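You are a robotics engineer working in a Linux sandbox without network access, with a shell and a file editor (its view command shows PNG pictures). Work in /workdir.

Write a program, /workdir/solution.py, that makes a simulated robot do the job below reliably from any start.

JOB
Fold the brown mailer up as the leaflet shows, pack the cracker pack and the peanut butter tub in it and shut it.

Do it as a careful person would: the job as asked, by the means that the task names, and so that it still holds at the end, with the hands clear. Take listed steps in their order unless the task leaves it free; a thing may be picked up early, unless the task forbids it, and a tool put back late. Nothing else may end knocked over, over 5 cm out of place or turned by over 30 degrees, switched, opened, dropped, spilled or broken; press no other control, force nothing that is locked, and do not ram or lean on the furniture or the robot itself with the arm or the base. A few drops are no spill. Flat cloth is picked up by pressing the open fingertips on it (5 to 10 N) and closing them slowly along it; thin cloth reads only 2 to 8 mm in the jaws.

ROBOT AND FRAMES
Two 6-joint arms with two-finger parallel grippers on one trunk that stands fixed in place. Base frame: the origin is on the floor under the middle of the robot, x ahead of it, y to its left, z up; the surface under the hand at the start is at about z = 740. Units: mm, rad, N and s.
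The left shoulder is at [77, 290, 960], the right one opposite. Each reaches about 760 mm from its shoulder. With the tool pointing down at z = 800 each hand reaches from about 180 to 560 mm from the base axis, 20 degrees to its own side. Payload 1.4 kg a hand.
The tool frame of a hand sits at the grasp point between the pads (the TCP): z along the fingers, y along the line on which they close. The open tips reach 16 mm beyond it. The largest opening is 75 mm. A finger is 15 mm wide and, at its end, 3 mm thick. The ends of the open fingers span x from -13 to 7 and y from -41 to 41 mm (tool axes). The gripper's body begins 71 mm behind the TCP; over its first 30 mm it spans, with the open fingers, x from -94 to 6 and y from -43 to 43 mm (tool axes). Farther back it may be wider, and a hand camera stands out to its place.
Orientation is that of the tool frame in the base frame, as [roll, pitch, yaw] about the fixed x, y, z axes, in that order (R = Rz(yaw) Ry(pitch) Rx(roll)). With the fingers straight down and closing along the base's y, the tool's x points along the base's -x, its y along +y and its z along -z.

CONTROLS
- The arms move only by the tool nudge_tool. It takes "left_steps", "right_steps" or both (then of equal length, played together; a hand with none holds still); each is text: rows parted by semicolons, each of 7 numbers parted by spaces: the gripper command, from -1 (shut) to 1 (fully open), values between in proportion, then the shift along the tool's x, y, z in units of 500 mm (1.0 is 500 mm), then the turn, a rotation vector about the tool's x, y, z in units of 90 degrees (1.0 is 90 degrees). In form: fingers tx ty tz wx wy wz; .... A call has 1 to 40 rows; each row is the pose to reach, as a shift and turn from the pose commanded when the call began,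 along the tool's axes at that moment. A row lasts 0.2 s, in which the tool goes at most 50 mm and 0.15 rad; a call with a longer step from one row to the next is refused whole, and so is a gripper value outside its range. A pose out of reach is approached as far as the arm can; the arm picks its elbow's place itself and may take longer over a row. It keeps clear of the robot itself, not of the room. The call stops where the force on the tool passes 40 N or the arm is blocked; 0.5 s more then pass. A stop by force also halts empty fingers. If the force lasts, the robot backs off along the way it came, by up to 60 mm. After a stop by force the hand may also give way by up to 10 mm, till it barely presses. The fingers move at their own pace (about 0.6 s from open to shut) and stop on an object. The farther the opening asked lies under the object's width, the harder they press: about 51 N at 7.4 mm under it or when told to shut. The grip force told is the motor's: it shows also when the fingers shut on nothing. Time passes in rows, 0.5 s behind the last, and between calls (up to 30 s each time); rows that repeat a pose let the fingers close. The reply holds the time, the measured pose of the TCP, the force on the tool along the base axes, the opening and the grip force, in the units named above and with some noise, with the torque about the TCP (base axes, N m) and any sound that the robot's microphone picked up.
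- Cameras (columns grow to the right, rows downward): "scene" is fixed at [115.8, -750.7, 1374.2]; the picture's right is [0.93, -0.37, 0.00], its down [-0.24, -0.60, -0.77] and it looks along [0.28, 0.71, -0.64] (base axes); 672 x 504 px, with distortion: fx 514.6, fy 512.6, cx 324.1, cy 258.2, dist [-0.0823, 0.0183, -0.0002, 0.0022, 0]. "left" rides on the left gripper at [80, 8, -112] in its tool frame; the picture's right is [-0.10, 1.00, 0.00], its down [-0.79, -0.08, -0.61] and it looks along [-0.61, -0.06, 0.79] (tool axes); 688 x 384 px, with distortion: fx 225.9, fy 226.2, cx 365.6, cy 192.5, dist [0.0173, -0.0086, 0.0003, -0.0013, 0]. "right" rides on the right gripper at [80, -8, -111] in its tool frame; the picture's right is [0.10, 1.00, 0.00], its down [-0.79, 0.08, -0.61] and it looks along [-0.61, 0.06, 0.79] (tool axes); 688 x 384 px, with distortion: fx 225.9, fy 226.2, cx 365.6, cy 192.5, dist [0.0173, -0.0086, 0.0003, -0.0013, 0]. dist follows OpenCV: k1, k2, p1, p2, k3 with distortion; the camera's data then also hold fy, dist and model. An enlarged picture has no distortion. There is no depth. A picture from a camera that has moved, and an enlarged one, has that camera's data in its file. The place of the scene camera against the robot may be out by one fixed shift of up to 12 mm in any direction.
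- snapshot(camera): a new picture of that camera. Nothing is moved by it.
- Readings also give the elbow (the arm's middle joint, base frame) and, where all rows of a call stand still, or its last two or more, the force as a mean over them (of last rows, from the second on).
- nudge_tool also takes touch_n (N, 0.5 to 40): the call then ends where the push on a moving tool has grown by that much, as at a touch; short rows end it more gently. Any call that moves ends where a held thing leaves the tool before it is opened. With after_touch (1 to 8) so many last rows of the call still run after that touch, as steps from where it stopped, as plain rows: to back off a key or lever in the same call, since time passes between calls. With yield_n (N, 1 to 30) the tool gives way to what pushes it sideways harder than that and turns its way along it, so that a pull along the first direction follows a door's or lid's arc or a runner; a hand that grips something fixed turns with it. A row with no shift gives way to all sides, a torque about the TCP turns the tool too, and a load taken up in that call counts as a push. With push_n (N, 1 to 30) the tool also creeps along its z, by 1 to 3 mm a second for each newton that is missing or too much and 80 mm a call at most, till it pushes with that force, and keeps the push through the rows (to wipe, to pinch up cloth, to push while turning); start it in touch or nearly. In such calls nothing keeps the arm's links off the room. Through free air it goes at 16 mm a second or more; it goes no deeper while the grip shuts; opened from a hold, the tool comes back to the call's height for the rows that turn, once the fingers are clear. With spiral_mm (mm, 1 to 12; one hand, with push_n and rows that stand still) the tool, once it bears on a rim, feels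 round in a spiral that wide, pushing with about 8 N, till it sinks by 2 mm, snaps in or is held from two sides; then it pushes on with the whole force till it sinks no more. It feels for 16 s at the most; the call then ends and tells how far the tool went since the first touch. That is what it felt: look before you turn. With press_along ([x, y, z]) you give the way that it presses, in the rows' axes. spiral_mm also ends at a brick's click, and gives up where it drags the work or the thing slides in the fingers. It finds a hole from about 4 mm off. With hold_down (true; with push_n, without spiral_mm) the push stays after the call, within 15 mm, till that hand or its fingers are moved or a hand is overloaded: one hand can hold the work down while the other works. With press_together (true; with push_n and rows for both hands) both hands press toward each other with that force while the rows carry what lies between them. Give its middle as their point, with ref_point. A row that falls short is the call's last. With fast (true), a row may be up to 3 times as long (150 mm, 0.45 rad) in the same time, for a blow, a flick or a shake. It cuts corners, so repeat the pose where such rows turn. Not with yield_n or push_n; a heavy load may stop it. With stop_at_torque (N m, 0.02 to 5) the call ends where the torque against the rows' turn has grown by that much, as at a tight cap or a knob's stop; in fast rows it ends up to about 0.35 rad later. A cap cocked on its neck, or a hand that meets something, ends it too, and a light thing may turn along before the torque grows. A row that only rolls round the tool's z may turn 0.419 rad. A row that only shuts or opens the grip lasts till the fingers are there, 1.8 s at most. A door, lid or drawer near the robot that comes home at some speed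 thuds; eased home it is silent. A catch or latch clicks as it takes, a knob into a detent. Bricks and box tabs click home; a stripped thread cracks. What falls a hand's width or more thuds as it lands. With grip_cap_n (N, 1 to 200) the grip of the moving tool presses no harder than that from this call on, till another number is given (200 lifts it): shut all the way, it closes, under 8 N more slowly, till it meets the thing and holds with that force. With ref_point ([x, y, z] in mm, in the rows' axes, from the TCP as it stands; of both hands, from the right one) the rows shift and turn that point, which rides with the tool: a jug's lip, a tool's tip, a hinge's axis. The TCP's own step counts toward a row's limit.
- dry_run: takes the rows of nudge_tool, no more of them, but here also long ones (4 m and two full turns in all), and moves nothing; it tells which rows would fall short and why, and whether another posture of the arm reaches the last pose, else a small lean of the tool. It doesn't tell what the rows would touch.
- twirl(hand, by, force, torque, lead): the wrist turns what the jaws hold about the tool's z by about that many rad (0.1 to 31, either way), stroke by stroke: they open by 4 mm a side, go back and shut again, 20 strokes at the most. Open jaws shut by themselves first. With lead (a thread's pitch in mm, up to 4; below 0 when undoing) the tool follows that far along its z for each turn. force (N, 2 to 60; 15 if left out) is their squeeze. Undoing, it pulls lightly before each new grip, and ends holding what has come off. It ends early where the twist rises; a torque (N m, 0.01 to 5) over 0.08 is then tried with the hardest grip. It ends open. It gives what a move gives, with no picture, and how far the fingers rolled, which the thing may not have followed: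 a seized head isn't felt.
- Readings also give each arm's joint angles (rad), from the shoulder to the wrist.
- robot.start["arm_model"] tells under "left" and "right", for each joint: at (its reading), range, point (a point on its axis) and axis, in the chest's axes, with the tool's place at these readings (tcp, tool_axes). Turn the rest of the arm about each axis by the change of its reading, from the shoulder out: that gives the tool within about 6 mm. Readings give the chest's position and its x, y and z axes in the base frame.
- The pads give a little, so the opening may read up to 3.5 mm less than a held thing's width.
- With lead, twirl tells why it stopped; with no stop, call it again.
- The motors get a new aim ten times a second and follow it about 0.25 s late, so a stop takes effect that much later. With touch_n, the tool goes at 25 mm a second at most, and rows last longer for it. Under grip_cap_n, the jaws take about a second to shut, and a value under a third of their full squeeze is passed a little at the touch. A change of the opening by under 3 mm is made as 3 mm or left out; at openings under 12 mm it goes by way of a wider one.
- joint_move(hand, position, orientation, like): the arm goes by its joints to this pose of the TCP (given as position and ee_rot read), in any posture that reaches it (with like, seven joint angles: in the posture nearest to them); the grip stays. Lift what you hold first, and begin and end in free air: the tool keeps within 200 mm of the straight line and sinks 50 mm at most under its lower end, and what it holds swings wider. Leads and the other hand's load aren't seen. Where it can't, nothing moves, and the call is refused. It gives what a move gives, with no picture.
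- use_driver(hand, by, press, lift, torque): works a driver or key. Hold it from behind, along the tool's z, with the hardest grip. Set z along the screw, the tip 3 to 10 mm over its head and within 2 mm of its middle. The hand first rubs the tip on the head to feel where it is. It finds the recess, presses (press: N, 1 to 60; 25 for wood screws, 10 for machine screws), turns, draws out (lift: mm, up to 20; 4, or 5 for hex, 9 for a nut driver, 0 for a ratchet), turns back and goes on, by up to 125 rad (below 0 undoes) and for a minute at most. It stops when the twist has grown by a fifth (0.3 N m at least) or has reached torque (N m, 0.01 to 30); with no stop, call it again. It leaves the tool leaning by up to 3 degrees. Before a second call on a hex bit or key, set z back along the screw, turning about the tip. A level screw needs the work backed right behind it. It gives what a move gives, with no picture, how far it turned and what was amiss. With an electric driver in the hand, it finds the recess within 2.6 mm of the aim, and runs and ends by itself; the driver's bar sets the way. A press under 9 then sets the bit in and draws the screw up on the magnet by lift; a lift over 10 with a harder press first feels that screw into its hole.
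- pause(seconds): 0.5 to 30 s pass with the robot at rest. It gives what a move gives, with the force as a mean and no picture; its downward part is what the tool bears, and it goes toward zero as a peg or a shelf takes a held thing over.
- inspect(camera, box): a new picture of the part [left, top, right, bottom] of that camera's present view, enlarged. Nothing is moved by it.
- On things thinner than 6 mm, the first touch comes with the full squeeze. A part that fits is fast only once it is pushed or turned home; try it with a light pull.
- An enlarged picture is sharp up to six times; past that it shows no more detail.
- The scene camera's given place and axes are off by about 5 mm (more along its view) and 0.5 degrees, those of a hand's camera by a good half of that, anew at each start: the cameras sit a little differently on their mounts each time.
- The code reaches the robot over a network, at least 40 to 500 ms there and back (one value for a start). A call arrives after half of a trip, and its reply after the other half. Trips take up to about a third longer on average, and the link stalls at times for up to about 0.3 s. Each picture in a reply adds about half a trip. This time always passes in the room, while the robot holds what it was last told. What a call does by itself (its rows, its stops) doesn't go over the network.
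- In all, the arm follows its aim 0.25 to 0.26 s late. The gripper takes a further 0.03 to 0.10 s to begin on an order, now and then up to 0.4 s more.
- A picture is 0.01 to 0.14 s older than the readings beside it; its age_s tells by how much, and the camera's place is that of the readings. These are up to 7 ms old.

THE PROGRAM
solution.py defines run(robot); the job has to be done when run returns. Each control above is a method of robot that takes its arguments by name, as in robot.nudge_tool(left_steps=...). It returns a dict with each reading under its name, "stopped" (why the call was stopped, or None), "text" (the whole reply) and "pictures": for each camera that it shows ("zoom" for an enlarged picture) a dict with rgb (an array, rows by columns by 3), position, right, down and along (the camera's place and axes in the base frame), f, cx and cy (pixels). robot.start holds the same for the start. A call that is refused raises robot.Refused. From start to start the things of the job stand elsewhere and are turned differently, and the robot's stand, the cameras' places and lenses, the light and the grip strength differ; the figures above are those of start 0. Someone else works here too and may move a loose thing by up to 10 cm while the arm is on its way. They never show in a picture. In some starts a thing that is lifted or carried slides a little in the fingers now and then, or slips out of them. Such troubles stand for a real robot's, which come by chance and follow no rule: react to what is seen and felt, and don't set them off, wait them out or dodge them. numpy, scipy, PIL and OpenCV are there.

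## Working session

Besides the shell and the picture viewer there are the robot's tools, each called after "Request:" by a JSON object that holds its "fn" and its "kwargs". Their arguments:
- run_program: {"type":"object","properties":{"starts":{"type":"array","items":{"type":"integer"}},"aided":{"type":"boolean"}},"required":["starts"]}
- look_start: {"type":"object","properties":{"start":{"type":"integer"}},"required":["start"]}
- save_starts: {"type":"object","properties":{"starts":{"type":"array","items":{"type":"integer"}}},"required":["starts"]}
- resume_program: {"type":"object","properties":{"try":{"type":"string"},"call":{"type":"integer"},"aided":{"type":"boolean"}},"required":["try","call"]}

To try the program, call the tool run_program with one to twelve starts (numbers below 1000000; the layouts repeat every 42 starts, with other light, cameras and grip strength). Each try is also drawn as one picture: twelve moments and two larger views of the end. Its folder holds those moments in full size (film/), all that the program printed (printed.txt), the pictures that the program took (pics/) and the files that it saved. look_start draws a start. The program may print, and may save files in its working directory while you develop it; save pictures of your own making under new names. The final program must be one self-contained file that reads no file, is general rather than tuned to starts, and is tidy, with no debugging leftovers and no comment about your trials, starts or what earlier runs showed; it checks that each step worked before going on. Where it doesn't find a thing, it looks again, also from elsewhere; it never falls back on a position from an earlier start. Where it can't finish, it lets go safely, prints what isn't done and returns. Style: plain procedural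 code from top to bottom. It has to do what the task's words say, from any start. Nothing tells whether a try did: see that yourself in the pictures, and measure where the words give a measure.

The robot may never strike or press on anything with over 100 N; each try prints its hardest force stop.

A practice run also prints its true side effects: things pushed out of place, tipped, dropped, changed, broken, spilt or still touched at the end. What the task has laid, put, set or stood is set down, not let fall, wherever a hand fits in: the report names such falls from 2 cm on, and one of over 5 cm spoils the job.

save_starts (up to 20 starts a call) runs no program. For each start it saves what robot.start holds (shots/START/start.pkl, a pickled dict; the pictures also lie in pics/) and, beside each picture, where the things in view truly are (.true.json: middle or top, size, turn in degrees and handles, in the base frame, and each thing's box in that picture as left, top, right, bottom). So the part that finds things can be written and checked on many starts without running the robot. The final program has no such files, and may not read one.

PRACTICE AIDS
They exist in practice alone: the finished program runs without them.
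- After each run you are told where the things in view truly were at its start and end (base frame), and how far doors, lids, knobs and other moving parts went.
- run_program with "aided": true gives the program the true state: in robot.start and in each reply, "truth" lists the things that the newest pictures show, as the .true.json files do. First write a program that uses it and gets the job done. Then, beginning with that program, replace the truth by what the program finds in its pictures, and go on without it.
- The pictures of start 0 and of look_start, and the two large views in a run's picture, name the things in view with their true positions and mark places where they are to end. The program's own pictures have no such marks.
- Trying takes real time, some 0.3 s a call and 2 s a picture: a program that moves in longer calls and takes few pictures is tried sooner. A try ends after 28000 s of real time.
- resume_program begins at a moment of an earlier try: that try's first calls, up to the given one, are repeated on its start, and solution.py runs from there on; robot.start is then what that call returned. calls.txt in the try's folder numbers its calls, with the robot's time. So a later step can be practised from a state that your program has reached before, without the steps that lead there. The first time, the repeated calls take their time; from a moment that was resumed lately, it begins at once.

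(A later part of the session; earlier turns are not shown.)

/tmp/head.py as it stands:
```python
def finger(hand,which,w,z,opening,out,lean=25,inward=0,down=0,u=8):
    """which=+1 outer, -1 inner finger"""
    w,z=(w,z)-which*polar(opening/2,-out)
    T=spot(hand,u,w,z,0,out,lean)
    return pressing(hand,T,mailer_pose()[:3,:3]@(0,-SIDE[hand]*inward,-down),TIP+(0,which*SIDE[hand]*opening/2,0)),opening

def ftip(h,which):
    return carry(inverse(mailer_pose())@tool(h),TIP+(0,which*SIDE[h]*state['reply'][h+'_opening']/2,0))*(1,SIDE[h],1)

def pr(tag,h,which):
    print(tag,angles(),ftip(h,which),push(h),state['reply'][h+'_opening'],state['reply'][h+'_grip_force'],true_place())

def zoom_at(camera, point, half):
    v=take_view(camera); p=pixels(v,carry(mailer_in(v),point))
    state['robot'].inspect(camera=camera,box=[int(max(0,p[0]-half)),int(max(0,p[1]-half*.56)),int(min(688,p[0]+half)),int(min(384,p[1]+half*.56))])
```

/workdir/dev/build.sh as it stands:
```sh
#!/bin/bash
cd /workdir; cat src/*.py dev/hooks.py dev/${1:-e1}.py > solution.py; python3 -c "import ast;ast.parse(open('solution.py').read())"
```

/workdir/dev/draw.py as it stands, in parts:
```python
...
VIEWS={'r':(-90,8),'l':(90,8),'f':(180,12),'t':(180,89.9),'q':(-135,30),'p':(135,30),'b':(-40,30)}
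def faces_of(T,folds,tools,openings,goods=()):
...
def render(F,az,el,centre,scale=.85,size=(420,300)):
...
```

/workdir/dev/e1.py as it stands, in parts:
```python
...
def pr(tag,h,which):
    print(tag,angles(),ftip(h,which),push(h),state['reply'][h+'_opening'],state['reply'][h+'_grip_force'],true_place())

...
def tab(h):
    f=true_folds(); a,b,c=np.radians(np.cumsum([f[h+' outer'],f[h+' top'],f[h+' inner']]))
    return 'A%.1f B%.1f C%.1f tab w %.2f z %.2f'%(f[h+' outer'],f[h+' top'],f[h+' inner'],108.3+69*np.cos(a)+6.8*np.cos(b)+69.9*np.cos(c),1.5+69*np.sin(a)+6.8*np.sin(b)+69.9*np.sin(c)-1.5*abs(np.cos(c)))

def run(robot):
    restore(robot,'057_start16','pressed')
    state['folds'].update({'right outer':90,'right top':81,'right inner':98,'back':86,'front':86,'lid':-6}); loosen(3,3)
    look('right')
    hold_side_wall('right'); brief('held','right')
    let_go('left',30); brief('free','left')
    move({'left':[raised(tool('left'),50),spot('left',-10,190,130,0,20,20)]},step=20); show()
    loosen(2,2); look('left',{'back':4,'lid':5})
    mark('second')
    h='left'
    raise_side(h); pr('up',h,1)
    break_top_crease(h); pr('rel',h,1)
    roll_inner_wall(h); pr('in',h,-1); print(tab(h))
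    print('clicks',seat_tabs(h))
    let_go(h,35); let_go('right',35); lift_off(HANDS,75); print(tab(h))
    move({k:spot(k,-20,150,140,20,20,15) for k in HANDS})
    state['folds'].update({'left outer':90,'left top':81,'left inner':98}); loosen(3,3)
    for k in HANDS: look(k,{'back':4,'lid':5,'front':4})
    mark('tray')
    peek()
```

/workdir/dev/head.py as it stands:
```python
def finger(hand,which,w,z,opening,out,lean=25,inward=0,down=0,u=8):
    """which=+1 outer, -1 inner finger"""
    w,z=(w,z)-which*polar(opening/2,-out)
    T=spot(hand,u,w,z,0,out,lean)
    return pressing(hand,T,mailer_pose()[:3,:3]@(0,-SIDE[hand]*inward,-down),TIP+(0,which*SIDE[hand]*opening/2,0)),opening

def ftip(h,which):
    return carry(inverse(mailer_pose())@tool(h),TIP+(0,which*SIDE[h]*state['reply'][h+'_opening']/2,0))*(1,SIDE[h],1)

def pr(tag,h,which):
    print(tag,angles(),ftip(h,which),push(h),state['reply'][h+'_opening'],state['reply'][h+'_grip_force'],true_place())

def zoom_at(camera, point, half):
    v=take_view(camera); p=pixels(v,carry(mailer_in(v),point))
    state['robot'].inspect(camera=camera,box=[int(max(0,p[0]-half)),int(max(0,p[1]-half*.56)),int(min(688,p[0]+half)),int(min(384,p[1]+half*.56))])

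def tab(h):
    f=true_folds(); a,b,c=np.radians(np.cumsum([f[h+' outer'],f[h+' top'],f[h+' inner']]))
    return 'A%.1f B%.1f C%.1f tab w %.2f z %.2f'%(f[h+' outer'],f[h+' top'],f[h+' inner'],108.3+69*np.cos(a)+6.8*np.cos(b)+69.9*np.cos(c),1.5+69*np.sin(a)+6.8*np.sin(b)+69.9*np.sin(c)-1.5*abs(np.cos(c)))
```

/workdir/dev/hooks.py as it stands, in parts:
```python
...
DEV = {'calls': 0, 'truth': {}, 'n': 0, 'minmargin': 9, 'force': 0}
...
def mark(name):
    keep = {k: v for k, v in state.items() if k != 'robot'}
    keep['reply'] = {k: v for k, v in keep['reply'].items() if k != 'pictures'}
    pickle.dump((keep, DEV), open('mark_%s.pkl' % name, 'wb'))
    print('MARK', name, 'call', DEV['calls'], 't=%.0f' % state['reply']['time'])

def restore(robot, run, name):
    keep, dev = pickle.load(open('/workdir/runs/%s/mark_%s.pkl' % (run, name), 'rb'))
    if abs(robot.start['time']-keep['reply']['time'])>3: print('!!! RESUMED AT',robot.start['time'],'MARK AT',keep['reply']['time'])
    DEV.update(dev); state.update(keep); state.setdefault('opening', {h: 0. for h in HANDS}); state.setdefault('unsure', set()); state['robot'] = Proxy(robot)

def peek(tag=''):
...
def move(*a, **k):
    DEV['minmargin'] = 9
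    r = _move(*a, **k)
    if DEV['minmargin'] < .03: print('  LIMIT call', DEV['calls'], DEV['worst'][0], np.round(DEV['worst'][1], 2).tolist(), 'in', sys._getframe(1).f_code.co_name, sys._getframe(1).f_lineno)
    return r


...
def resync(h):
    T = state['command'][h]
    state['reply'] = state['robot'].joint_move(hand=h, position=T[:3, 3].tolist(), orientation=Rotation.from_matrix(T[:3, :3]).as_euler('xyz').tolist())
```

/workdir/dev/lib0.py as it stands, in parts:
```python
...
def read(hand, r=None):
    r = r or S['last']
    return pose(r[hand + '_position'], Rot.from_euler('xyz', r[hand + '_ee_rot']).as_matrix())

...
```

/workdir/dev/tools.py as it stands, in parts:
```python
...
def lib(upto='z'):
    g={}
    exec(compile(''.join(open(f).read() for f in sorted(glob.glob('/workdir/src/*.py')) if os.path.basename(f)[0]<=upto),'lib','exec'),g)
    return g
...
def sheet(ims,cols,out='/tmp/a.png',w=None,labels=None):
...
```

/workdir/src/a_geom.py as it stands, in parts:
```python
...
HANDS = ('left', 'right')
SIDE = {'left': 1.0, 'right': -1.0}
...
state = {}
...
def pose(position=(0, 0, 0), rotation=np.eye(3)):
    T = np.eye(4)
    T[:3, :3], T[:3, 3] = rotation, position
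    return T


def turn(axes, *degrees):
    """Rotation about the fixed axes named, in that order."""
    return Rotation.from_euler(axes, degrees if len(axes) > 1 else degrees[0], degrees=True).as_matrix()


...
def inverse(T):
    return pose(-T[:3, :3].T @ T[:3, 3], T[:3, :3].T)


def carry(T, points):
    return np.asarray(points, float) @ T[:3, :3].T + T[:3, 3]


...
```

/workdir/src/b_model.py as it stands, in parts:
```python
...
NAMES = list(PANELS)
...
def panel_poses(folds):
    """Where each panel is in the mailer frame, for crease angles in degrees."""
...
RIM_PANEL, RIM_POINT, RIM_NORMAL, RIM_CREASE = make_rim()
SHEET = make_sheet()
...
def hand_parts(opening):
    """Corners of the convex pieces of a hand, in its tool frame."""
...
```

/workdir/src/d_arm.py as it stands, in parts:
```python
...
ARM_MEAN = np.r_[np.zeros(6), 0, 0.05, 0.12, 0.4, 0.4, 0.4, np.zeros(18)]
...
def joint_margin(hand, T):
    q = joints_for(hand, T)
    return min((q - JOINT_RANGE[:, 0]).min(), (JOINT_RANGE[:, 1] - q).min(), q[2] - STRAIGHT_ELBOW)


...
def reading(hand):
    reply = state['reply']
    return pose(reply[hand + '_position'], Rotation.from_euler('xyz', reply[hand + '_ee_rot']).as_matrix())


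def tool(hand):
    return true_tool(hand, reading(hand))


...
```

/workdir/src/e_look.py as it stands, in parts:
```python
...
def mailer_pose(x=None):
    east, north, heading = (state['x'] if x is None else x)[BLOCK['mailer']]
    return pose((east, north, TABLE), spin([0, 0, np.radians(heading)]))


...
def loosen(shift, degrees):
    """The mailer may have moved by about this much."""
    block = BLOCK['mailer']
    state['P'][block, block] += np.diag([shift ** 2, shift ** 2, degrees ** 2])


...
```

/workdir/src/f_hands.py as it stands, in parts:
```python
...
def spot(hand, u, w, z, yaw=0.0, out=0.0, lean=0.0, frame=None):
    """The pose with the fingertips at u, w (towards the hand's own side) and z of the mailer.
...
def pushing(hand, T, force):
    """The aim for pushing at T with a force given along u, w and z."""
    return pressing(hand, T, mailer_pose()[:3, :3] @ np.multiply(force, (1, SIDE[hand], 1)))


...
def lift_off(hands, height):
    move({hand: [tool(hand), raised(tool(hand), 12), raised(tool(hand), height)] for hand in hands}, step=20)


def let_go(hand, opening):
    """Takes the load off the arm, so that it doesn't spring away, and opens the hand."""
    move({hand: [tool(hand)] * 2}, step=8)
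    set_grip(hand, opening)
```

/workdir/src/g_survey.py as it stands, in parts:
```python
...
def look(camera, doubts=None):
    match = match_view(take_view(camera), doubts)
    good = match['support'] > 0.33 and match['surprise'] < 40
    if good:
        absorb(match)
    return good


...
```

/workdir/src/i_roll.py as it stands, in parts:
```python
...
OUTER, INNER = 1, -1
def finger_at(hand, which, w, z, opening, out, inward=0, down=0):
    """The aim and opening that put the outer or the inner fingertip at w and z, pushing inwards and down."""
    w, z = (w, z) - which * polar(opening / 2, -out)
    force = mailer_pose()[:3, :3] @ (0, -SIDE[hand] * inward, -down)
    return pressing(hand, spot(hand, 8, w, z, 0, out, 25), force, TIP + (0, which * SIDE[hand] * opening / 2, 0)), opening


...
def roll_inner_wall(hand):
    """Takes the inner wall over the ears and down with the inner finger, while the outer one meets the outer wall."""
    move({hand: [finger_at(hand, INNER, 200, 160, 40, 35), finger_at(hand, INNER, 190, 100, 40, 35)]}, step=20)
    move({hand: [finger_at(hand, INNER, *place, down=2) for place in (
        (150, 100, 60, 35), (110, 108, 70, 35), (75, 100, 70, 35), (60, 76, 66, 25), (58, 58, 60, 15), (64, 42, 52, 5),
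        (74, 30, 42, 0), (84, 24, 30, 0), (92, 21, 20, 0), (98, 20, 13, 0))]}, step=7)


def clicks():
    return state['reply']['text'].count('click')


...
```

```bash
cd /workdir; python3 - <<'E'
s=open('src/i_roll.py').read()
a=s.index("    move({hand: [finger_at(hand, INNER, *place, down=2)"); b=s.index("def clicks")
s=s[:a]+'''    for w, z, opening, out, down in (
        (150, 100, 60, 35, 0), (110, 110, 70, 35, 0), (75, 108, 75, 35, 1), (54, 94, 75, 30, 2), (46, 76, 75, 25, 2), (47, 55, 70, 15, 3),
        (55, 37, 60, 5, 3), (66, 24, 48, 0, 3), (75, 17, 38, 0, 3), (84, 16, 28, 0, 0), (92, 17, 19, 0, -2)):
        move({hand: finger_at(hand, INNER, w, z, opening, out, down=down)}, step=7); pr((w,z),hand,-1); print('     ',tab(hand))


'''+s[b:]
open('src/i_roll.py','w').write(s)
s=open('dev/e1.py').read()
a=s.index("    restore(robot"); b=s.index("    h='left'")
s=s[:a]+"    restore(robot,'058_start16','second')\n"+s[b:]
s=s.replace("    roll_inner_wall(h);","    mark('broken'); roll_inner_wall(h);")
open('dev/e1.py','w').write(s)
E
dev/build.sh
```

```text
(no output)
```

Request:
{"fn": "resume_program", "kwargs": {"try": "058_start16", "call": 198, "aided": true}}

```text
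start 16: the program ran to its end; ended at 421 s after 35 calls; force stops 0; side effects: none; picture: runs/059_start16/film.png
truly, at the start (base frame, mm): brown mailer middle [317.0, -63.0, 741.0], turned -121.0 degrees; cracker pack middle [428.0, -468.0, 749.0], turned 176.0 degrees; brown mailer inside top [321.0, -65.0, 743.0], turned -121.0 degrees; peanut butter tub middle [460.0, 274.0, 752.0], turned -111.0 degrees; brown mailer left front ear middle [302.0, 104.0, 741.0], turned to -0.0 degrees (shut 90.0, open 0.0); brown mailer left outer wall middle [392.0, 60.0, 741.0], turned to 0.0 degrees (shut 90.0, open 0.0); brown mailer left wall top middle [411.0, 92.0, 741.0], turned to 0.0 degrees (shut 90.0, open 0.0); brown mailer left inner wall middle [431.0, 124.0, 741.0], turned to 0.0 degrees (shut 90.0, open 0.0); brown mailer front wall middle [231.0, -10.0, 741.0], turned to 0.0 degrees (shut 90.0, open 0.0); brown mailer right outer wall middle [243.0, -185.0, 741.0], turned to 0.0 degrees (shut 90.0, open 0.0); brown mailer right back ear middle [333.0, -230.0, 741.0], turned to 0.0 degrees (shut 90.0, open 0.0); brown mailer left back ear middle [473.0, 1.0, 741.0], turned to 0.0 degrees (shut 90.0, open 0.0); brown mailer right wall top middle [223.0, -217.0, 741.0], turned to 0.0 degrees (shut 90.0, open 0.0); brown mailer right inner wall middle [204.0, -249.0, 741.0], turned to 0.0 degrees (shut 90.0, open 0.0); brown mailer right front ear middle [162.0, -126.0, 741.0], turned to -0.0 degrees (shut 90.0, open 0.0); brown mailer back wall middle [404.0, -115.0, 741.0], turned to -0.0 degrees (shut 90.0, open 0.0)
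truly, at the end (base frame, mm): brown mailer middle [366.0, -51.0, 741.0], turned -93.0 degrees; cracker pack middle [428.0, -468.0, 749.0], turned 176.0 degrees; brown mailer inside top [370.0, -51.0, 743.0], turned -93.0 degrees; peanut butter tub middle [460.0, 274.0, 752.0], turned -111.0 degrees; brown mailer left wall top middle [372.0, 54.0, 812.0], turned to 69.3 degrees (shut 90.0, open 0.0); brown mailer right wall top middle [360.0, -156.0, 811.0], turned to 82.2 degrees (shut 90.0, open 0.0); brown mailer right lid wing middle [435.0, -178.0, 876.0], turned to 0.1 degrees (shut 90.0, open 0.0); brown mailer left lid wing middle [450.0, 67.0, 876.0], turned to -0.8 degrees (shut 90.0, open 0.0); brown mailer right outer wall middle [360.0, -159.0, 776.0], turned to 89.6 degrees (shut 90.0, open 0.0); brown mailer left front ear middle [335.0, 56.0, 776.0], turned to 89.6 degrees (shut 90.0, open 0.0); brown mailer right front ear middle [323.0, -154.0, 776.0], turned to 89.6 degrees (shut 90.0, open 0.0); brown mailer left outer wall middle [372.0, 57.0, 776.0], turned to 89.9 degrees (shut 90.0, open 0.0); brown mailer left inner wall middle [372.0, 50.0, 779.0], turned to 109.4 degrees (shut 90.0, open 0.0); brown mailer right inner wall middle [360.0, -152.0, 777.0], turned to 97.2 degrees (shut 90.0, open 0.0); brown mailer right back ear middle [399.0, -158.0, 777.0], turned to 89.6 degrees (shut 90.0, open 0.0); brown mailer left back ear middle [411.0, 52.0, 777.0], turned to 89.6 degrees (shut 90.0, open 0.0)
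truly, parts that move: brown mailer left front ear turns from 90 (shut) to 0 (open) degrees: -0 at the start, -0 to 91.9 on the way, 89.6 at the end; brown mailer left outer wall turns from 90 (shut) to 0 (open) degrees: 0 at the start, 0 to 90.4 on the way, 89.9 at the end; brown mailer left wall top turns from 90 (shut) to 0 (open) degrees: 0 at the start, 0 to 98.7 on the way, 69.3 at the end; brown mailer left inner wall turns from 90 (shut) to 0 (open) degrees: 0 at the start, 0 to 111 on the way, 109.4 at the end; brown mailer front wall turns from 90 (shut) to 0 (open) degrees: 0 at the start, 0 to 88.4 on the way, 88.4 at the end; brown mailer right outer wall turns from 90 (shut) to 0 (open) degrees: 0 at the start, 0 to 90.2 on the way, 89.6 at the end; brown mailer right back ear turns from 90 (shut) to 0 (open) degrees: 0 at the start, 0 to 89.8 on the way, 89.6 at the end; brown mailer left back ear turns from 90 (shut) to 0 (open) degrees: 0 at the start, 0 to 91.7 on the way, 89.6 at the end
73.0 0.0 [365. -50.  -3.]
      A78.7 B63.1 C5.1 tab w 57.92 z 110.28
(54, 94) F~88 B~86 L~-2 lfe=90 lbe=89 lo=88 lt=74 li=7 rfe=90 rbe=90 ro=90 rt=82 ri=98 [ 4.6 61.3 87.5] [ 0.7 -1.5 -2.7] 73.0 0.0 [365. -50.  -3.]
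      A88.2 B73.6 C6.6 tab w 35.54 z 85.18
(46, 76) F=88 B~86 L~-2 lfe=90 lbe=90 lo=90 lt=88 li=9 rfe=90 rbe=90 ro=90 rt=82 ri=98 [ 4.5 53.5 70.1] [ 1.  -1.5 -3.6] 73.0 0.0 [365. -50.  -3.]
      A90.3 B87.8 C8.8 tab w 31.75 z 60.84
(47, 55) F=88 B=86 L~-2 lfe=90 lbe=90 lo=90 lt=98 li=16 rfe=90 rbe=90 ro=90 rt=82 ri=98 [ 4.3 51.8 51.7] [ 0.2 -0.1 -2.7] 69.9 0.3 [365. -50.  -3.]
      A89.6 B98.5 C16.2 tab w 38.34 z 39.41
(55, 37) F=88 B=86 L~-2 lfe=90 lbe=90 lo=90 lt=99 li=30 rfe=90 rbe=90 ro=90 rt=82 ri=98 [ 5.2 53.7 36. ] [-0.4  1.4 -0.6] 60.0 0.3 [365. -50.  -3.]
      A89.6 B98.7 C30.2 tab w 47.35 z 24.83
(66, 24) F=88 B=86 L~-2 lfe=90 lbe=90 lo=90 lt=98 li=45 rfe=90 rbe=90 ro=90 rt=82 ri=98 [ 6.2 64.  23.2] [-0.2  0.9 -1.4] 48.3 0.6 [365. -50.  -3.]
      A89.6 B98.5 C45.1 tab w 60.18 z 12.67
(75, 17) F=88 B=86 L~-2 lfe=90 lbe=90 lo=90 lt=98 li=56 rfe=90 rbe=90 ro=90 rt=82 ri=98 [ 5.7 73.5 16.7] [ 0.1  0.6 -2.2] 38.0 0.9 [365. -50.  -3.]
      A89.5 B98.4 C55.8 tab w 71.20 z 6.23
  STOP call 217 stopped in row 2 (left hand): the held thing left the tool; the commanded pose is now the measured one
(84, 16) F=88 B=86 L~-2 lfe=90 lbe=90 lo=89 lt=83 li=80 rfe=90 rbe=90 ro=90 rt=82 ri=98 [ 6.  82.4 16.8] [-0.  0.  0.] 27.7 0.7 [366. -51.  -3.]
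      A88.9 B83.0 C80.5 tab w 81.76 z 4.36
(92, 17) F=88 B~86 L~-2 lfe=90 lbe=90 lo=90 lt=76 li=94 rfe=90 rbe=90 ro=90 rt=82 ri=98 [ 7.6 91.2 18.4] [ 0.7 -0.2  0.6] 19.4 8.8 [366. -51.  -3.]
      A90.0 B76.0 C93.9 tab w 89.44 z 3.07
in F=88 B~86 L~-2 lfe=90 lbe=90 lo=90 lt=76 li=94 rfe=90 rbe=90 ro=90 rt=82 ri=98 [ 7.6 91.2 18.4] [ 0.7 -0.2  0.6] 19.4 8.8 [366. -51.  -3.]
A90.0 B76.0 C93.9 tab w 89.44 z 3.07
  STOP call 220 stopped in row 3 (left hand): the held thing left the tool; the commanded pose is now the measured one
A90.2 B69.0 C111.0 tab w 101.95 z 3.01 8.7
A90.3 B69.0 C111.0 tab w 101.94 z 3.00 8.7
A90.3 B69.2 C110.8 tab w 101.94 z 2.97
clicks 0
A89.9 B69.3 C109.4 tab w 100.36 z 3.00
  look 231 left ok sup 0.72 surp 2 est-true [-3.9  4.9  1. ] B=87(86) L=-2(-2) F=88(88)
  look 232 right ok sup 0.74 surp 2 est-true [-4.6  4.2  0.9] B=86(86) L=0(-2) F=88(88)
MARK tray call 232 t=420
PEEK  c233 box [366. -51.  -3.]  F~88 B~86 L~-2 lfe=90 lbe=90 lo=90 lt=69 li=109 rfe=90 rbe=90 ro=90 rt=82 ri=97
```

```bash
cd /workdir; awk '/^#/{c=$1} /left_opening|left_grip_force|stopped|left_position|left_wrist_force/{if (substr(c,2)+0>=217 && substr(c,2)+0<=226) print c,$0}' runs/059_start16/texts.txt | cut -c1-220; grep -n "" runs/059_start16/calls.txt | sed -n 218,226p | cut -c1-260
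```

```text
#217 left_position: [366.3, 35.2, 774.0]
#217 left_wrist_force: [0.7, 0.7, -0.1]
#217 left_opening: 27.7
#217 left_grip_force: 1.0
#217 stopped in row 2 (left hand): the held thing left the tool; the commanded pose is now the measured one
#218 left_position: [366.3, 35.2, 774.0]
#218 left_wrist_force: [-0.3, -1.1, 0.1]
#218 left_opening: 27.7
#218 left_grip_force: 0.7
#219 left_position: [368.0, 39.8, 775.7]
#219 left_wrist_force: [-0.5, 0.5, -1.1]
#219 left_opening: 19.4
#219 left_grip_force: 8.8
#220 left_position: [366.9, 39.2, 775.0]
#220 left_wrist_force: [0.0, 0.7, 0.4]
#220 left_opening: 19.0
#220 left_grip_force: 7.5
#220 stopped in row 3 (left hand): the held thing left the tool; the commanded pose is now the measured one
#221 left_position: [366.9, 39.3, 775.0]
#221 left_wrist_force: [-0.1, 1.1, 0.1]
#221 left_opening: 19.0
#221 left_grip_force: 6.1
#222 left_position: [366.9, 43.0, 774.7]
#222 left_wrist_force: [-3.3, 5.2, 1.4]
#222 left_opening: 8.7
#222 left_grip_force: 36.7
#223 left_position: [367.0, 42.9, 774.9]
#223 left_wrist_force: [-0.8, 1.5, 0.1]
#223 left_opening: 8.7
#223 left_grip_force: 36.6
#224 left_position: [363.0, 43.3, 771.8]
#224 left_wrist_force: [-0.1, 1.7, 13.4]
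#224 left_opening: 8.7
#224 left_grip_force: 36.6
#225 left_position: [366.7, 42.8, 774.4]
#225 left_wrist_force: [-1.5, 1.9, 1.5]
#225 left_opening: 8.7
#225 left_grip_force: 36.7
#226 left_position: [366.7, 42.9, 774.3]
#226 left_wrist_force: [-2.1, 1.6, 0.9]
#226 left_opening: 34.6
#226 left_grip_force: 0.0
218:218 396.8 s nudge_tool
219:219 397.7 s nudge_tool
220:220 399.7 s nudge_tool
221:221 401.4 s nudge_tool
222:222 403.1 s nudge_tool
223:223 404.7 s nudge_tool
224:224 409.2 s nudge_tool
225:225 411.6 s nudge_tool
226:226 413.4 s nudge_tool
```

```bash
cd /workdir; awk '/^#/{c=$1} /_opening|_grip_force/{if (substr(c,2)+0>=216 && substr(c,2)+0<=228) printf "%s %s  ", c,$0; if ($1=="right_grip_force:" && substr(c,2)+0>=216 && substr(c,2)+0<=228) print ""}' runs/059_start16/texts.txt | cut -c1-220; echo; awk '/^#/{c=$1} /_opening|_grip_force/{if (substr(c,2)+0>=205 && substr(c,2)+0<=216) printf "%s %s  ", c,$0; if ($1=="right_grip_force:" && substr(c,2)+0>=205 && substr(c,2)+0<=216) print ""}' runs/058_start16/texts.txt | cut -c1-220; sed -n '/^#222/,/^#224/p' runs/059_start16/texts.txt | grep -v -E "^(left|right)_|chest"
```

```text
#216 left_opening: 38.0  #216 left_grip_force: 0.9  #216 right_opening: 8.7  #216 right_grip_force: 55.3  
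#217 left_opening: 27.7  #217 left_grip_force: 1.0  #217 right_opening: 8.7  #217 right_grip_force: 55.1  
#218 left_opening: 27.7  #218 left_grip_force: 0.7  #218 right_opening: 8.7  #218 right_grip_force: 55.6  
#219 left_opening: 19.4  #219 left_grip_force: 8.8  #219 right_opening: 8.7  #219 right_grip_force: 55.1  
#220 left_opening: 19.0  #220 left_grip_force: 7.5  #220 right_opening: 8.7  #220 right_grip_force: 55.3  
#221 left_opening: 19.0  #221 left_grip_force: 6.1  #221 right_opening: 8.7  #221 right_grip_force: 54.9  
#222 left_opening: 8.7  #222 left_grip_force: 36.7  #222 right_opening: 8.7  #222 right_grip_force: 54.3  
#223 left_opening: 8.7  #223 left_grip_force: 36.6  #223 right_opening: 8.7  #223 right_grip_force: 55.6  
#224 left_opening: 8.7  #224 left_grip_force: 36.6  #224 right_opening: 8.7  #224 right_grip_force: 54.8  
#225 left_opening: 8.7  #225 left_grip_force: 36.7  #225 right_opening: 8.7  #225 right_grip_force: 55.1  
#226 left_opening: 34.6  #226 left_grip_force: 0.0  #226 right_opening: 8.7  #226 right_grip_force: 55.2  
#227 left_opening: 34.6  #227 left_grip_force: 0.1  #227 right_opening: 8.7  #227 right_grip_force: 54.6  
#228 left_opening: 34.6  #228 left_grip_force: 0.0  #228 right_opening: 34.6  #228 right_grip_force: 0.1  

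#205 left_opening: 74.9  #205 left_grip_force: 0.0  #205 right_opening: 8.7  #205 right_grip_force: 55.3  
#206 left_opening: 74.9  #206 left_grip_force: 0.0  #206 right_opening: 8.7  #206 right_grip_force: 54.4  
#207 left_opening: 39.9  #207 left_grip_force: 0.1  #207 right_opening: 8.7  #207 right_grip_force: 55.2  
#208 left_opening: 19.0  #208 left_grip_force: 42.2  #208 right_opening: 8.7  #208 right_grip_force: 54.9  
#209 left_opening: 17.9  #209 left_grip_force: 17.3  #209 right_opening: 8.7  #209 right_grip_force: 55.1  
#210 left_opening: 17.9  #210 left_grip_force: 20.6  #210 right_opening: 8.7  #210 right_grip_force: 55.1  
#211 left_opening: 17.9  #211 left_grip_force: 7.5  #211 right_opening: 8.7  #211 right_grip_force: 55.3  
#212 left_opening: 18.2  #212 left_grip_force: 8.9  #212 right_opening: 8.7  #212 right_grip_force: 54.8  
#213 left_opening: 18.2  #213 left_grip_force: 7.7  #213 right_opening: 8.7  #213 right_grip_force: 55.2  
#214 left_opening: 35.0  #214 left_grip_force: 0.5  #214 right_opening: 8.7  #214 right_grip_force: 54.9  
#215 left_opening: 35.0  #215 left_grip_force: 0.4  #215 right_opening: 8.7  #215 right_grip_force: 55.2  
#216 left_opening: 35.0  #216 left_grip_force: 0.3  #216 right_opening: 34.6  #216 right_grip_force: 0.1  
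#222 nudge_tool
time: 403.1
left joints allow a turn about the tool's z of: [2.793, -1.396]
#223 nudge_tool
time: 404.7
left joints allow a turn about the tool's z of: [2.793, -1.396]
#224 nudge_tool
```

```bash
cd /workdir; cat dev/head.py - > dev/e1.py <<'E'

def g(o,n=None,rows=5):
    kw={} if n is None else {'grip_cap_n':n}
    r=state['reply']=state['robot'].nudge_tool(left_steps='; '.join(['%.4f 0 0 0 0 0 0'%(o/37.5-1)]*rows),**kw)
    print(o,n,rows,'->',r['left_opening'],r['left_grip_force'],'t %.1f'%r['time'],tab('left'))

def run(robot):
    restore(robot,'059_start16','broken')
    g(0,5); g(0,5,15); g(0,10); g(0,3); g(0,200); g(0,20); g(0,5); g(0,22); g(0,5)
    g(7,200); g(8); g(4); g(7.5); g(0); g(8); g(14); g(0,14); g(0,5); g(14); g(0,22); g(0,5)
E
dev/build.sh
```

```text
(no output)
```

Request:
{"fn": "resume_program", "kwargs": {"try": "059_start16", "call": 222, "aided": true}}

```text
start 16: the program ran to its end; ended at 438 s after 21 calls; force stops 0; side effects: taster right side is still touched; taster right inner is still touched; taster left side is still touched; taster left inner is still touched; picture: runs/060_start16/film.png
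truly, at the start (base frame, mm): brown mailer middle [317.0, -63.0, 741.0], turned -121.0 degrees; cracker pack middle [428.0, -468.0, 749.0], turned 176.0 degrees; brown mailer inside top [321.0, -65.0, 743.0], turned -121.0 degrees; peanut butter tub middle [460.0, 274.0, 752.0], turned -111.0 degrees; brown mailer left front ear middle [302.0, 104.0, 741.0], turned to -0.0 degrees (shut 90.0, open 0.0); brown mailer left outer wall middle [392.0, 60.0, 741.0], turned to 0.0 degrees (shut 90.0, open 0.0); brown mailer left wall top middle [411.0, 92.0, 741.0], turned to 0.0 degrees (shut 90.0, open 0.0); brown mailer left inner wall middle [431.0, 124.0, 741.0], turned to 0.0 degrees (shut 90.0, open 0.0); brown mailer front wall middle [231.0, -10.0, 741.0], turned to 0.0 degrees (shut 90.0, open 0.0); brown mailer right outer wall middle [243.0, -185.0, 741.0], turned to 0.0 degrees (shut 90.0, open 0.0); brown mailer right back ear middle [333.0, -230.0, 741.0], turned to 0.0 degrees (shut 90.0, open 0.0); brown mailer left back ear middle [473.0, 1.0, 741.0], turned to 0.0 degrees (shut 90.0, open 0.0); brown mailer right wall top middle [223.0, -217.0, 741.0], turned to 0.0 degrees (shut 90.0, open 0.0); brown mailer right inner wall middle [204.0, -249.0, 741.0], turned to 0.0 degrees (shut 90.0, open 0.0); brown mailer right front ear middle [162.0, -126.0, 741.0], turned to -0.0 degrees (shut 90.0, open 0.0); brown mailer back wall middle [404.0, -115.0, 741.0], turned to -0.0 degrees (shut 90.0, open 0.0)
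truly, at the end (base frame, mm): brown mailer middle [366.0, -51.0, 742.0], turned -93.0 degrees; cracker pack middle [428.0, -468.0, 749.0], turned 176.0 degrees; brown mailer inside top [370.0, -52.0, 743.0], turned -93.0 degrees; peanut butter tub middle [460.0, 274.0, 752.0], turned -111.0 degrees; brown mailer right inner wall middle [360.0, -153.0, 777.0], turned to 97.9 degrees (shut 90.0, open 0.0); brown mailer right outer wall middle [360.0, -159.0, 776.0], turned to 90.0 degrees (shut 90.0, open 0.0); brown mailer left outer wall middle [372.0, 57.0, 776.0], turned to 90.3 degrees (shut 90.0, open 0.0); brown mailer left inner wall middle [372.0, 50.0, 779.0], turned to 109.0 degrees (shut 90.0, open 0.0); brown mailer right wall top middle [360.0, -156.0, 811.0], turned to 82.5 degrees (shut 90.0, open 0.0); brown mailer left front ear middle [334.0, 56.0, 776.0], turned to 89.9 degrees (shut 90.0, open 0.0); brown mailer right back ear middle [398.0, -159.0, 777.0], turned to 89.6 degrees (shut 90.0, open 0.0); brown mailer right front ear middle [322.0, -154.0, 776.0], turned to 89.6 degrees (shut 90.0, open 0.0); brown mailer left wall top middle [372.0, 53.0, 812.0], turned to 71.1 degrees (shut 90.0, open 0.0); brown mailer left back ear middle [411.0, 51.0, 777.0], turned to 89.9 degrees (shut 90.0, open 0.0); brown mailer right lid wing middle [435.0, -179.0, 876.0], turned to 0.0 degrees (shut 90.0, open 0.0); brown mailer front wall middle [298.0, -47.0, 776.0], turned to 87.6 degrees (shut 90.0, open 0.0)
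truly, parts that move: brown mailer left front ear turns from 90 (shut) to 0 (open) degrees: -0 at the start, -0 to 91.9 on the way, 89.9 at the end; brown mailer left outer wall turns from 90 (shut) to 0 (open) degrees: 0 at the start, 0 to 90.4 on the way, 90.3 at the end; brown mailer left wall top turns from 90 (shut) to 0 (open) degrees: 0 at the start, 0 to 98.7 on the way, 71.1 at the end; brown mailer left inner wall turns from 90 (shut) to 0 (open) degrees: 0 at the start, 0 to 111.2 on the way, 109 at the end; brown mailer front wall turns from 90 (shut) to 0 (open) degrees: 0 at the start, 0 to 88.4 on the way, 87.6 at the end; brown mailer right outer wall turns from 90 (shut) to 0 (open) degrees: 0 at the start, 0 to 90.2 on the way, 90 at the end; brown mailer right back ear turns from 90 (shut) to 0 (open) degrees: 0 at the start, 0 to 89.8 on the way, 89.6 at the end; brown mailer left back ear turns from 90 (shut) to 0 (open) degrees: 0 at the start, 0 to 91.7 on the way, 89.9 at the end
!!! RESUMED AT 403.1 MARK AT 378.4
0 5 5 -> 8.7 37.1 t 404.6 A90.3 B69.0 C111.0 tab w 101.94 z 3.00
0 5 15 -> 8.7 36.7 t 408.2 A90.3 B69.0 C111.0 tab w 101.94 z 3.00
0 10 5 -> 8.7 36.3 t 409.8 A90.3 B69.0 C111.0 tab w 101.94 z 3.00
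0 3 5 -> 8.7 37.0 t 411.3 A90.3 B69.0 C111.0 tab w 101.94 z 3.00
0 200 5 -> 8.7 36.5 t 412.9 A90.3 B69.0 C111.0 tab w 101.94 z 3.00
0 20 5 -> 8.7 37.0 t 414.5 A90.3 B69.0 C111.0 tab w 101.94 z 3.00
0 5 5 -> 8.7 36.4 t 416.0 A90.3 B69.0 C111.0 tab w 101.94 z 3.00
0 22 5 -> 8.7 37.1 t 417.6 A90.3 B69.1 C111.0 tab w 102.06 z 2.98
0 5 5 -> 8.7 36.3 t 419.1 A90.3 B69.1 C111.0 tab w 102.06 z 2.98
7 200 5 -> 8.7 36.7 t 420.7 A90.3 B69.1 C111.0 tab w 102.06 z 2.98
8 None 5 -> 8.7 36.2 t 422.3 A90.3 B69.1 C111.0 tab w 102.06 z 2.98
4 None 5 -> 8.7 36.4 t 423.8 A90.3 B69.1 C111.0 tab w 102.06 z 2.98
7.5 None 5 -> 8.7 36.6 t 425.4 A90.3 B69.1 C111.0 tab w 102.06 z 2.98
0 None 5 -> 8.7 36.3 t 426.9 A90.3 B69.1 C111.0 tab w 102.06 z 2.98
8 None 5 -> 8.7 36.3 t 428.5 A90.3 B69.1 C111.0 tab w 102.06 z 2.98
14 None 5 -> 13.7 0.6 t 430.1 A89.8 B69.6 C107.9 tab w 98.88 z 3.00
0 14 5 -> 9.1 10.1 t 431.8 A90.3 B68.9 C111.1 tab w 101.95 z 3.01
0 5 5 -> 8.7 35.3 t 433.4 A90.3 B68.8 C111.2 tab w 101.95 z 3.02
14 None 5 -> 13.7 0.3 t 435.0 A89.8 B69.6 C107.4 tab w 98.27 z 3.02
0 22 5 -> 8.7 18.1 t 436.7 A90.2 B71.1 C109.0 tab w 101.98 z 2.77
0 5 5 -> 8.7 18.0 t 438.4 A90.3 B71.1 C109.0 tab w 101.98 z 2.76
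```

```bash
cd /workdir; cat dev/head.py - > dev/e1.py <<'E'

def g(o,n=None,rows=5):
    kw={} if n is None else {'grip_cap_n':n}
    r=state['reply']=state['robot'].nudge_tool(left_steps='; '.join(['%.4f 0 0 0 0 0 0'%(o/37.5-1)]*rows),**kw)
    state['opening']['left']=o
    print(o,n,rows,'->',r['left_opening'],r['left_grip_force'],'t %.1f'%r['time'],tab('left'))

def run(robot):
    restore(robot,'059_start16','broken')
    h='left'; state['reply']=robot.start; state['command'][h]=reading(h); DEV['calls']=222
    for o in (9,8.5,8,7,6,5):
        g(14,200); g(o)
    g(14); g(7.5)
    T=tool(h)
    for f in (8,14,20,25):
        move({h:pushing(h,T,(0,0,-f))},step=4); pr(f,h,0); print(tab(h))
    let_go(h,35); print(tab(h)); let_go('right',35); lift_off(HANDS,75); print(tab(h))
    move({k:spot(k,-20,150,140,20,20,15) for k in HANDS})
    state['folds'].update({'left outer':90,'left top':81,'left inner':98}); loosen(3,3)
    for k in HANDS: resync(k); look(k,{'back':4,'lid':5,'front':4})
    mark('tray')
    peek()
E
dev/build.sh
```

```text
(no output)
```

Request:
{"fn": "resume_program", "kwargs": {"try": "059_start16", "call": 222, "aided": true}}

```text
start 16: the program ran to its end; ended at 450 s after 29 calls; force stops 0; side effects: none; picture: runs/061_start16/film.png
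truly, at the start (base frame, mm): brown mailer middle [317.0, -63.0, 741.0], turned -121.0 degrees; cracker pack middle [428.0, -468.0, 749.0], turned 176.0 degrees; brown mailer inside top [321.0, -65.0, 743.0], turned -121.0 degrees; peanut butter tub middle [460.0, 274.0, 752.0], turned -111.0 degrees; brown mailer left front ear middle [302.0, 104.0, 741.0], turned to -0.0 degrees (shut 90.0, open 0.0); brown mailer left outer wall middle [392.0, 60.0, 741.0], turned to 0.0 degrees (shut 90.0, open 0.0); brown mailer left wall top middle [411.0, 92.0, 741.0], turned to 0.0 degrees (shut 90.0, open 0.0); brown mailer left inner wall middle [431.0, 124.0, 741.0], turned to 0.0 degrees (shut 90.0, open 0.0); brown mailer front wall middle [231.0, -10.0, 741.0], turned to 0.0 degrees (shut 90.0, open 0.0); brown mailer right outer wall middle [243.0, -185.0, 741.0], turned to 0.0 degrees (shut 90.0, open 0.0); brown mailer right back ear middle [333.0, -230.0, 741.0], turned to 0.0 degrees (shut 90.0, open 0.0); brown mailer left back ear middle [473.0, 1.0, 741.0], turned to 0.0 degrees (shut 90.0, open 0.0); brown mailer right wall top middle [223.0, -217.0, 741.0], turned to 0.0 degrees (shut 90.0, open 0.0); brown mailer right inner wall middle [204.0, -249.0, 741.0], turned to 0.0 degrees (shut 90.0, open 0.0); brown mailer right front ear middle [162.0, -126.0, 741.0], turned to -0.0 degrees (shut 90.0, open 0.0); brown mailer back wall middle [404.0, -115.0, 741.0], turned to -0.0 degrees (shut 90.0, open 0.0)
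truly, at the end (base frame, mm): brown mailer middle [389.0, -45.0, 741.0], turned -85.0 degrees; cracker pack middle [428.0, -468.0, 749.0], turned 176.0 degrees; brown mailer inside top [393.0, -45.0, 743.0], turned -85.0 degrees; peanut butter tub middle [460.0, 274.0, 752.0], turned -111.0 degrees; brown mailer left wall top middle [379.0, 60.0, 811.0], turned to 80.0 degrees (shut 90.0, open 0.0); brown mailer left lid wing middle [447.0, 84.0, 876.0], turned to -0.8 degrees (shut 90.0, open 0.0); brown mailer right wall top middle [398.0, -150.0, 811.0], turned to 80.9 degrees (shut 90.0, open 0.0); brown mailer left front ear middle [342.0, 56.0, 775.0], turned to 89.6 degrees (shut 90.0, open 0.0); brown mailer left outer wall middle [379.0, 63.0, 776.0], turned to 89.7 degrees (shut 90.0, open 0.0); brown mailer left inner wall middle [379.0, 56.0, 778.0], turned to 99.3 degrees (shut 90.0, open 0.0); brown mailer right front ear middle [362.0, -153.0, 775.0], turned to 89.6 degrees (shut 90.0, open 0.0); brown mailer right outer wall middle [399.0, -153.0, 776.0], turned to 89.7 degrees (shut 90.0, open 0.0); brown mailer right lid wing middle [469.0, -161.0, 877.0], turned to 0.0 degrees (shut 90.0, open 0.0); brown mailer right inner wall middle [398.0, -146.0, 778.0], turned to 98.4 degrees (shut 90.0, open 0.0); brown mailer right back ear middle [435.0, -146.0, 775.0], turned to 89.6 degrees (shut 90.0, open 0.0); brown mailer lid middle [458.0, -39.0, 875.0], turned to -0.9 degrees (shut 90.0, open 0.0)
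truly, parts that move: brown mailer left front ear turns from 90 (shut) to 0 (open) degrees: -0 at the start, -0 to 89.9 on the way, 89.6 at the end; brown mailer left outer wall turns from 90 (shut) to 0 (open) degrees: 0 at the start, 0 to 90.3 on the way, 89.7 at the end; brown mailer left wall top turns from 90 (shut) to 0 (open) degrees: 0 at the start, 0 to 80 on the way, 80 at the end; brown mailer left inner wall turns from 90 (shut) to 0 (open) degrees: 0 at the start, 0 to 111 on the way, 99.3 at the end; brown mailer front wall turns from 90 (shut) to 0 (open) degrees: 0 at the start, 0 to 89.1 on the way, 89.1 at the end; brown mailer right outer wall turns from 90 (shut) to 0 (open) degrees: 0 at the start, 0 to 90.2 on the way, 89.7 at the end; brown mailer right back ear turns from 90 (shut) to 0 (open) degrees: 0 at the start, 0 to 89.8 on the way, 89.6 at the end; brown mailer left back ear turns from 90 (shut) to 0 (open) degrees: 0 at the start, 0 to 89.9 on the way, 89.6 at the end
!!! RESUMED AT 403.1 MARK AT 378.4
14 200 5 -> 13.7 0.3 t 404.9 A89.8 B69.6 C107.8 tab w 98.76 z 3.00
  STOP call 224 stopped in row 3 (left hand): the held thing left the tool; the commanded pose is now the measured one
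9 None 5 -> 10.6 3.8 t 406.5 A89.9 B69.3 C109.6 tab w 100.60 z 3.00
14 200 5 -> 14.1 0.0 t 408.2 A89.9 B69.4 C109.4 tab w 100.47 z 2.99
8.5 None 5 -> 9.1 5.6 t 410.0 A90.0 B70.2 C109.9 tab w 102.02 z 2.90
14 200 5 -> 14.4 0.0 t 411.6 A89.9 B69.4 C109.4 tab w 100.47 z 2.99
8 None 5 -> 8.7 33.6 t 413.2 A90.2 B70.2 C109.9 tab w 102.02 z 2.87
14 200 5 -> 13.7 0.1 t 414.9 A89.9 B69.4 C109.4 tab w 100.47 z 2.99
7 None 5 -> 8.7 34.7 t 416.7 A90.2 B70.6 C109.5 tab w 102.00 z 2.83
14 200 5 -> 13.7 0.0 t 418.4 A89.8 B69.5 C108.2 tab w 99.13 z 3.00
6 None 5 -> 8.7 19.3 t 420.2 A90.2 B69.9 C110.2 tab w 102.03 z 2.91
14 200 5 -> 14.1 0.2 t 422.0 A89.9 B69.4 C109.4 tab w 100.47 z 2.99
5 None 5 -> 8.7 36.0 t 423.7 A90.2 B69.6 C110.5 tab w 102.04 z 2.94
14 None 5 -> 13.7 0.1 t 425.7 A89.9 B69.4 C109.5 tab w 100.60 z 2.99
7.5 None 5 -> 9.1 10.4 t 427.5 A90.1 B69.8 C110.2 tab w 101.92 z 2.93
8 F=87 B=86 L~-2 lfe=90 lbe=90 lo=90 lt=71 li=109 rfe=90 rbe=90 ro=90 rt=82 ri=98 [  4.9 103.8  15.9] [-0.2  0.1 -6.8] 9.1 10.5 [367. -52.  -3.]
A90.0 B70.8 C109.3 tab w 102.00 z 2.83
14 F=87 B=86 L~-2 lfe=90 lbe=90 lo=90 lt=78 li=102 rfe=90 rbe=90 ro=90 rt=82 ri=98 [  3.  103.4  13.6] [ -0.5   0.4 -11.3] 9.1 10.3 [367. -52.  -3.]
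A90.0 B78.2 C102.0 tab w 101.89 z 1.99
  SOUND call 239 heard: click, click
20 F=88 B=88 L~-2 lfe=90 lbe=90 lo=90 lt=80 li=100 rfe=90 rbe=90 ro=90 rt=82 ri=98 [  1.6 104.4   8.9] [ -1.1   0.6 -15.5] 9.1 10.9 [367. -52.  -3.]
A90.3 B80.0 C100.3 tab w 101.97 z 1.73
25 F=88 B=88 L~-2 lfe=90 lbe=90 lo=90 lt=80 li=100 rfe=90 rbe=90 ro=90 rt=82 ri=98 [ -0.3 104.6   4.2] [ -2.4   1.3 -16.5] 9.1 10.3 [367. -52.  -3.]
A90.2 B80.0 C100.3 tab w 101.97 z 1.75
A89.7 B80.0 C99.3 tab w 100.75 z 1.80
A89.7 B80.0 C99.3 tab w 100.75 z 1.80
  look 250 right ok sup 0.49 surp 6 est-true [-22.   -0.3  -2. ] B=88(89) L=0(-1) F=77(89)
MARK tray call 250 t=450
PEEK  c251 box [389. -45.   5.]  F~89 B~89 lfe=90 lbe~90 lo=90 lt=80 li=99 rfe=90 rbe=90 ro=90 rt=81 ri=98
```

```bash
cd /workdir
cat dev/tools.py; cat > dev/coll.py <<'E'
import sys; sys.path.insert(0,'/workdir/dev')
from draw import *
g=lib('z'); globals().update({k:v for k,v in g.items() if not k.startswith('__')})
state['x']=np.r_[ARM_MEAN,ARM_MEAN,np.zeros(6),370,0,0]; state['folds']={}
def panel_points(step=3):
    out={}
    for k,n in enumerate(NAMES):
        I,J=np.nonzero(SHEET[::2*step,::2*step]==k+1); p=np.c_[J*step-160,I*step-275,np.full(len(I),1.5)]
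        out[n]=np.vstack([p,RIM_POINT[RIM_PANEL==k]+(0,0,1.5)])
    return out
PP=panel_points()
def hulls(opening): return [ConvexHull(p,qhull_options='QJ').equations for p in hand_parts(opening)]
def dist(T,opening,pts):
    q=carry(inverse(T),pts); return min((q@h[:,:3].T+h[:,3]).max(1).min() for h in hulls(opening))
def card_clear(T,opening,folds,skip=(),limit=8):
    P=panel_poses(folds); r={n:dist(T,opening,carry(mailer_pose()@P[n],PP[n]))-1.5 for n in NAMES if n not in skip}
    return {n:round(v) for n,v in r.items() if v<limit}
def hand_cloud(T,opening):
    rs=np.random.default_rng(0); out=[]
    for p in hand_parts(opening):
        i,j=np.triu_indices(len(p),1); out+= [p]+[p[i]*t+p[j]*(1-t) for t in (.25,.5,.75)]
    return carry(T,np.vstack(out))
def hands_clear(A,B,oa=10,ob=10): return round(min(dist(A,oa,hand_cloud(B,ob)),dist(B,ob,hand_cloud(A,oa))))
def low(T,o=10): return round(hand_cloud(T,o)[:,2].min()-740)
def body(T,o=10):
    c=hand_cloud(T,o); c=c[c[:,2]<865]; return round(c[:,0].min()) if len(c) else 999
TRAY={'front':88,'back':87,'lid':-2}
for h in HANDS: TRAY.update({h+' front ear':90,h+' back ear':90,h+' outer':90,h+' top':81,h+' inner':99})
def pic(scenes,views='rfq',centre=(30,0,120),scale=.7):
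    ims=[];lab=[]
    for name,folds,tools,op in scenes:
        F=faces_of(mailer_pose(),folds,tools,op)
        for v in views: ims.append(render(F,*VIEWS[v],carry(mailer_pose(),centre),scale)); lab.append('%s %s'%(name,v))
    sheet(ims,len(views) if len(views)>1 else 3,labels=lab)
E
cat > /tmp/t.py <<'E'
import sys; sys.path.insert(0,'/workdir/dev')
from coll import *
def on_panel(hand,name,u,w,tipped,folds):
    F=mailer_pose()@panel_poses(folds)[name]@pose((u,SIDE[hand]*w,1.5),turn('y',90))
    return spot(hand,0,0,0,90,tipped,frame=F)
np.set_printoptions(precision=2,suppress=True)
for x in (310,370):
  for lid in (-2,10):
    for tipped in (35,50,65):
      state['x'][66:]=(x,0,0); row=[]
      for a in (0,45,90,120,135,150):
        f={**TRAY,'lid':lid,'right wing':a}
        T=on_panel('right','right wing',212,125,tipped,f); L=on_panel('left','left wing',212,125,tipped,f)
        c=card_clear(T,3,f,('right wing',),0)
        row.append('%d: m%.2f h%d %s'%(a,joint_margin('right',T),hands_clear(T,L),{ABBR_:v for ABBR_,v in c.items()} or ''))
      print(x,lid,tipped,' | '.join(row))
E
python3 /tmp/t.py
```

```text
import sys,json,pickle,glob,os
import numpy as np,cv2
np.set_printoptions(precision=1,suppress=True,linewidth=220)
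def load(f):
    c=json.load(open(f[:-4]+'.json')); c['rgb']=cv2.imread(f)[:,:,::-1].copy(); return c
def lib(upto='z'):
    g={}
    exec(compile(''.join(open(f).read() for f in sorted(glob.glob('/workdir/src/*.py')) if os.path.basename(f)[0]<=upto),'lib','exec'),g)
    return g
def overlay(g,view,T,folds,scale=1,color=None):
    im=cv2.resize(view['rgb'],None,fx=scale,fy=scale,interpolation=cv2.INTER_CUBIC)
    hid=cv2.resize(view['hidden'],None,fx=scale,fy=scale,interpolation=cv2.INTER_NEAREST)>.5; im[hid]=im[hid]*.7+np.array([0,0,60])
    e=g['edges_in_view'](view,T,folds)
    if len(e[0]):
        w=g['place_edges'](view,e,T,folds)[2]
        s=g['edge_support'](view,T,folds)[0]
        for p,q in zip((w+.5)*scale-.5,s): cv2.circle(im,(int(p[0]*16),int(p[1]*16)),14,color or ((0,255,0) if q>.4 else (255,0,255)),-1,cv2.LINE_AA,4)
    return im
def sheet(ims,cols,out='/tmp/a.png',w=None,labels=None):
    if w: ims=[cv2.resize(i,(w,int(i.shape[0]*w/i.shape[1])),interpolation=cv2.INTER_AREA) for i in ims]
    H=max(i.shape[0] for i in ims);W=max(i.shape[1] for i in ims)
    M=np.zeros((H*((len(ims)+cols-1)//cols),W*cols,3),np.uint8)
    for k,i in enumerate(ims):
        i=np.ascontiguousarray(i)
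        if labels: cv2.putText(i,str(labels[k]),(4,16),0,.5,(0,255,255),1,cv2.LINE_AA)
        M[H*(k//cols):H*(k//cols)+i.shape[0],W*(k%cols):W*(k%cols)+i.shape[1]]=i
    cv2.imwrite(out,M[:,:,::-1])
def truebox(g,things):
    t={x['name']:x for x in things}
    m=t['brown mailer']; c=np.array(m['centre'][:2]); yaw=m['yaw']+90
    return g['pose']([c[0],c[1],740],g['turn']('z',yaw))
310 -2 35 0: m0.63 h158  | 45: m0.91 h102  | 90: m0.97 h110  | 120: m0.60 h70 {'flap': -7} | 135: m0.36 h48 {'flap': -11} | 150: m0.12 h45 {'flap': -16}
310 -2 50 0: m0.67 h204  | 45: m0.61 h138  | 90: m0.76 h133  | 120: m0.68 h88  | 135: m0.30 h60  | 150: m-0.06 h41 {'flap': -11}
310 -2 65 0: m0.40 h223  | 45: m0.34 h164  | 90: m0.52 h147  | 120: m0.48 h106  | 135: m0.08 h83  | 150: m-0.32 h40 {'flap': -4}
310 10 35 0: m0.89 h158  | 45: m0.64 h102  | 90: m0.75 h110  | 120: m0.70 h70 {'flap': -7} | 135: m0.35 h48 {'flap': -11} | 150: m0.04 h45 {'flap': -16}
310 10 50 0: m0.71 h204  | 45: m0.36 h138  | 90: m0.53 h133  | 120: m0.56 h88  | 135: m0.12 h60  | 150: m-0.22 h41 {'flap': -11}
310 10 65 0: m0.42 h223  | 45: m0.11 h164  | 90: m0.32 h147  | 120: m0.30 h106  | 135: m-0.27 h83  | 150: m-0.57 h40 {'flap': -4}
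370 -2 35 0: m0.50 h158  | 45: m1.05 h102  | 90: m0.97 h110  | 120: m0.59 h70 {'flap': -7} | 135: m0.33 h48 {'flap': -11} | 150: m0.03 h45 {'flap': -16}
370 -2 50 0: m0.61 h204  | 45: m0.83 h138  | 90: m0.91 h133  | 120: m0.76 h88  | 135: m0.34 h60  | 150: m-0.12 h41 {'flap': -11}
370 -2 65 0: m0.40 h223  | 45: m0.56 h164  | 90: m0.66 h147  | 120: m0.50 h106  | 135: m0.26 h83  | 150: m-0.41 h40 {'flap': -4}
370 10 35 0: m0.83 h158  | 45: m0.84 h102  | 90: m0.91 h110  | 120: m0.86 h70 {'flap': -7} | 135: m0.51 h48 {'flap': -11} | 150: m0.18 h45 {'flap': -16}
370 10 50 0: m0.70 h204  | 45: m0.56 h138  | 90: m0.65 h133  | 120: m0.59 h88  | 135: m0.34 h60  | 150: m-0.05 h41 {'flap': -11}
370 10 65 0: m0.42 h223  | 45: m0.33 h164  | 90: m0.44 h147  | 120: m0.31 h106  | 135: m0.03 h83  | 150: m-0.42 h40 {'flap': -4}
```

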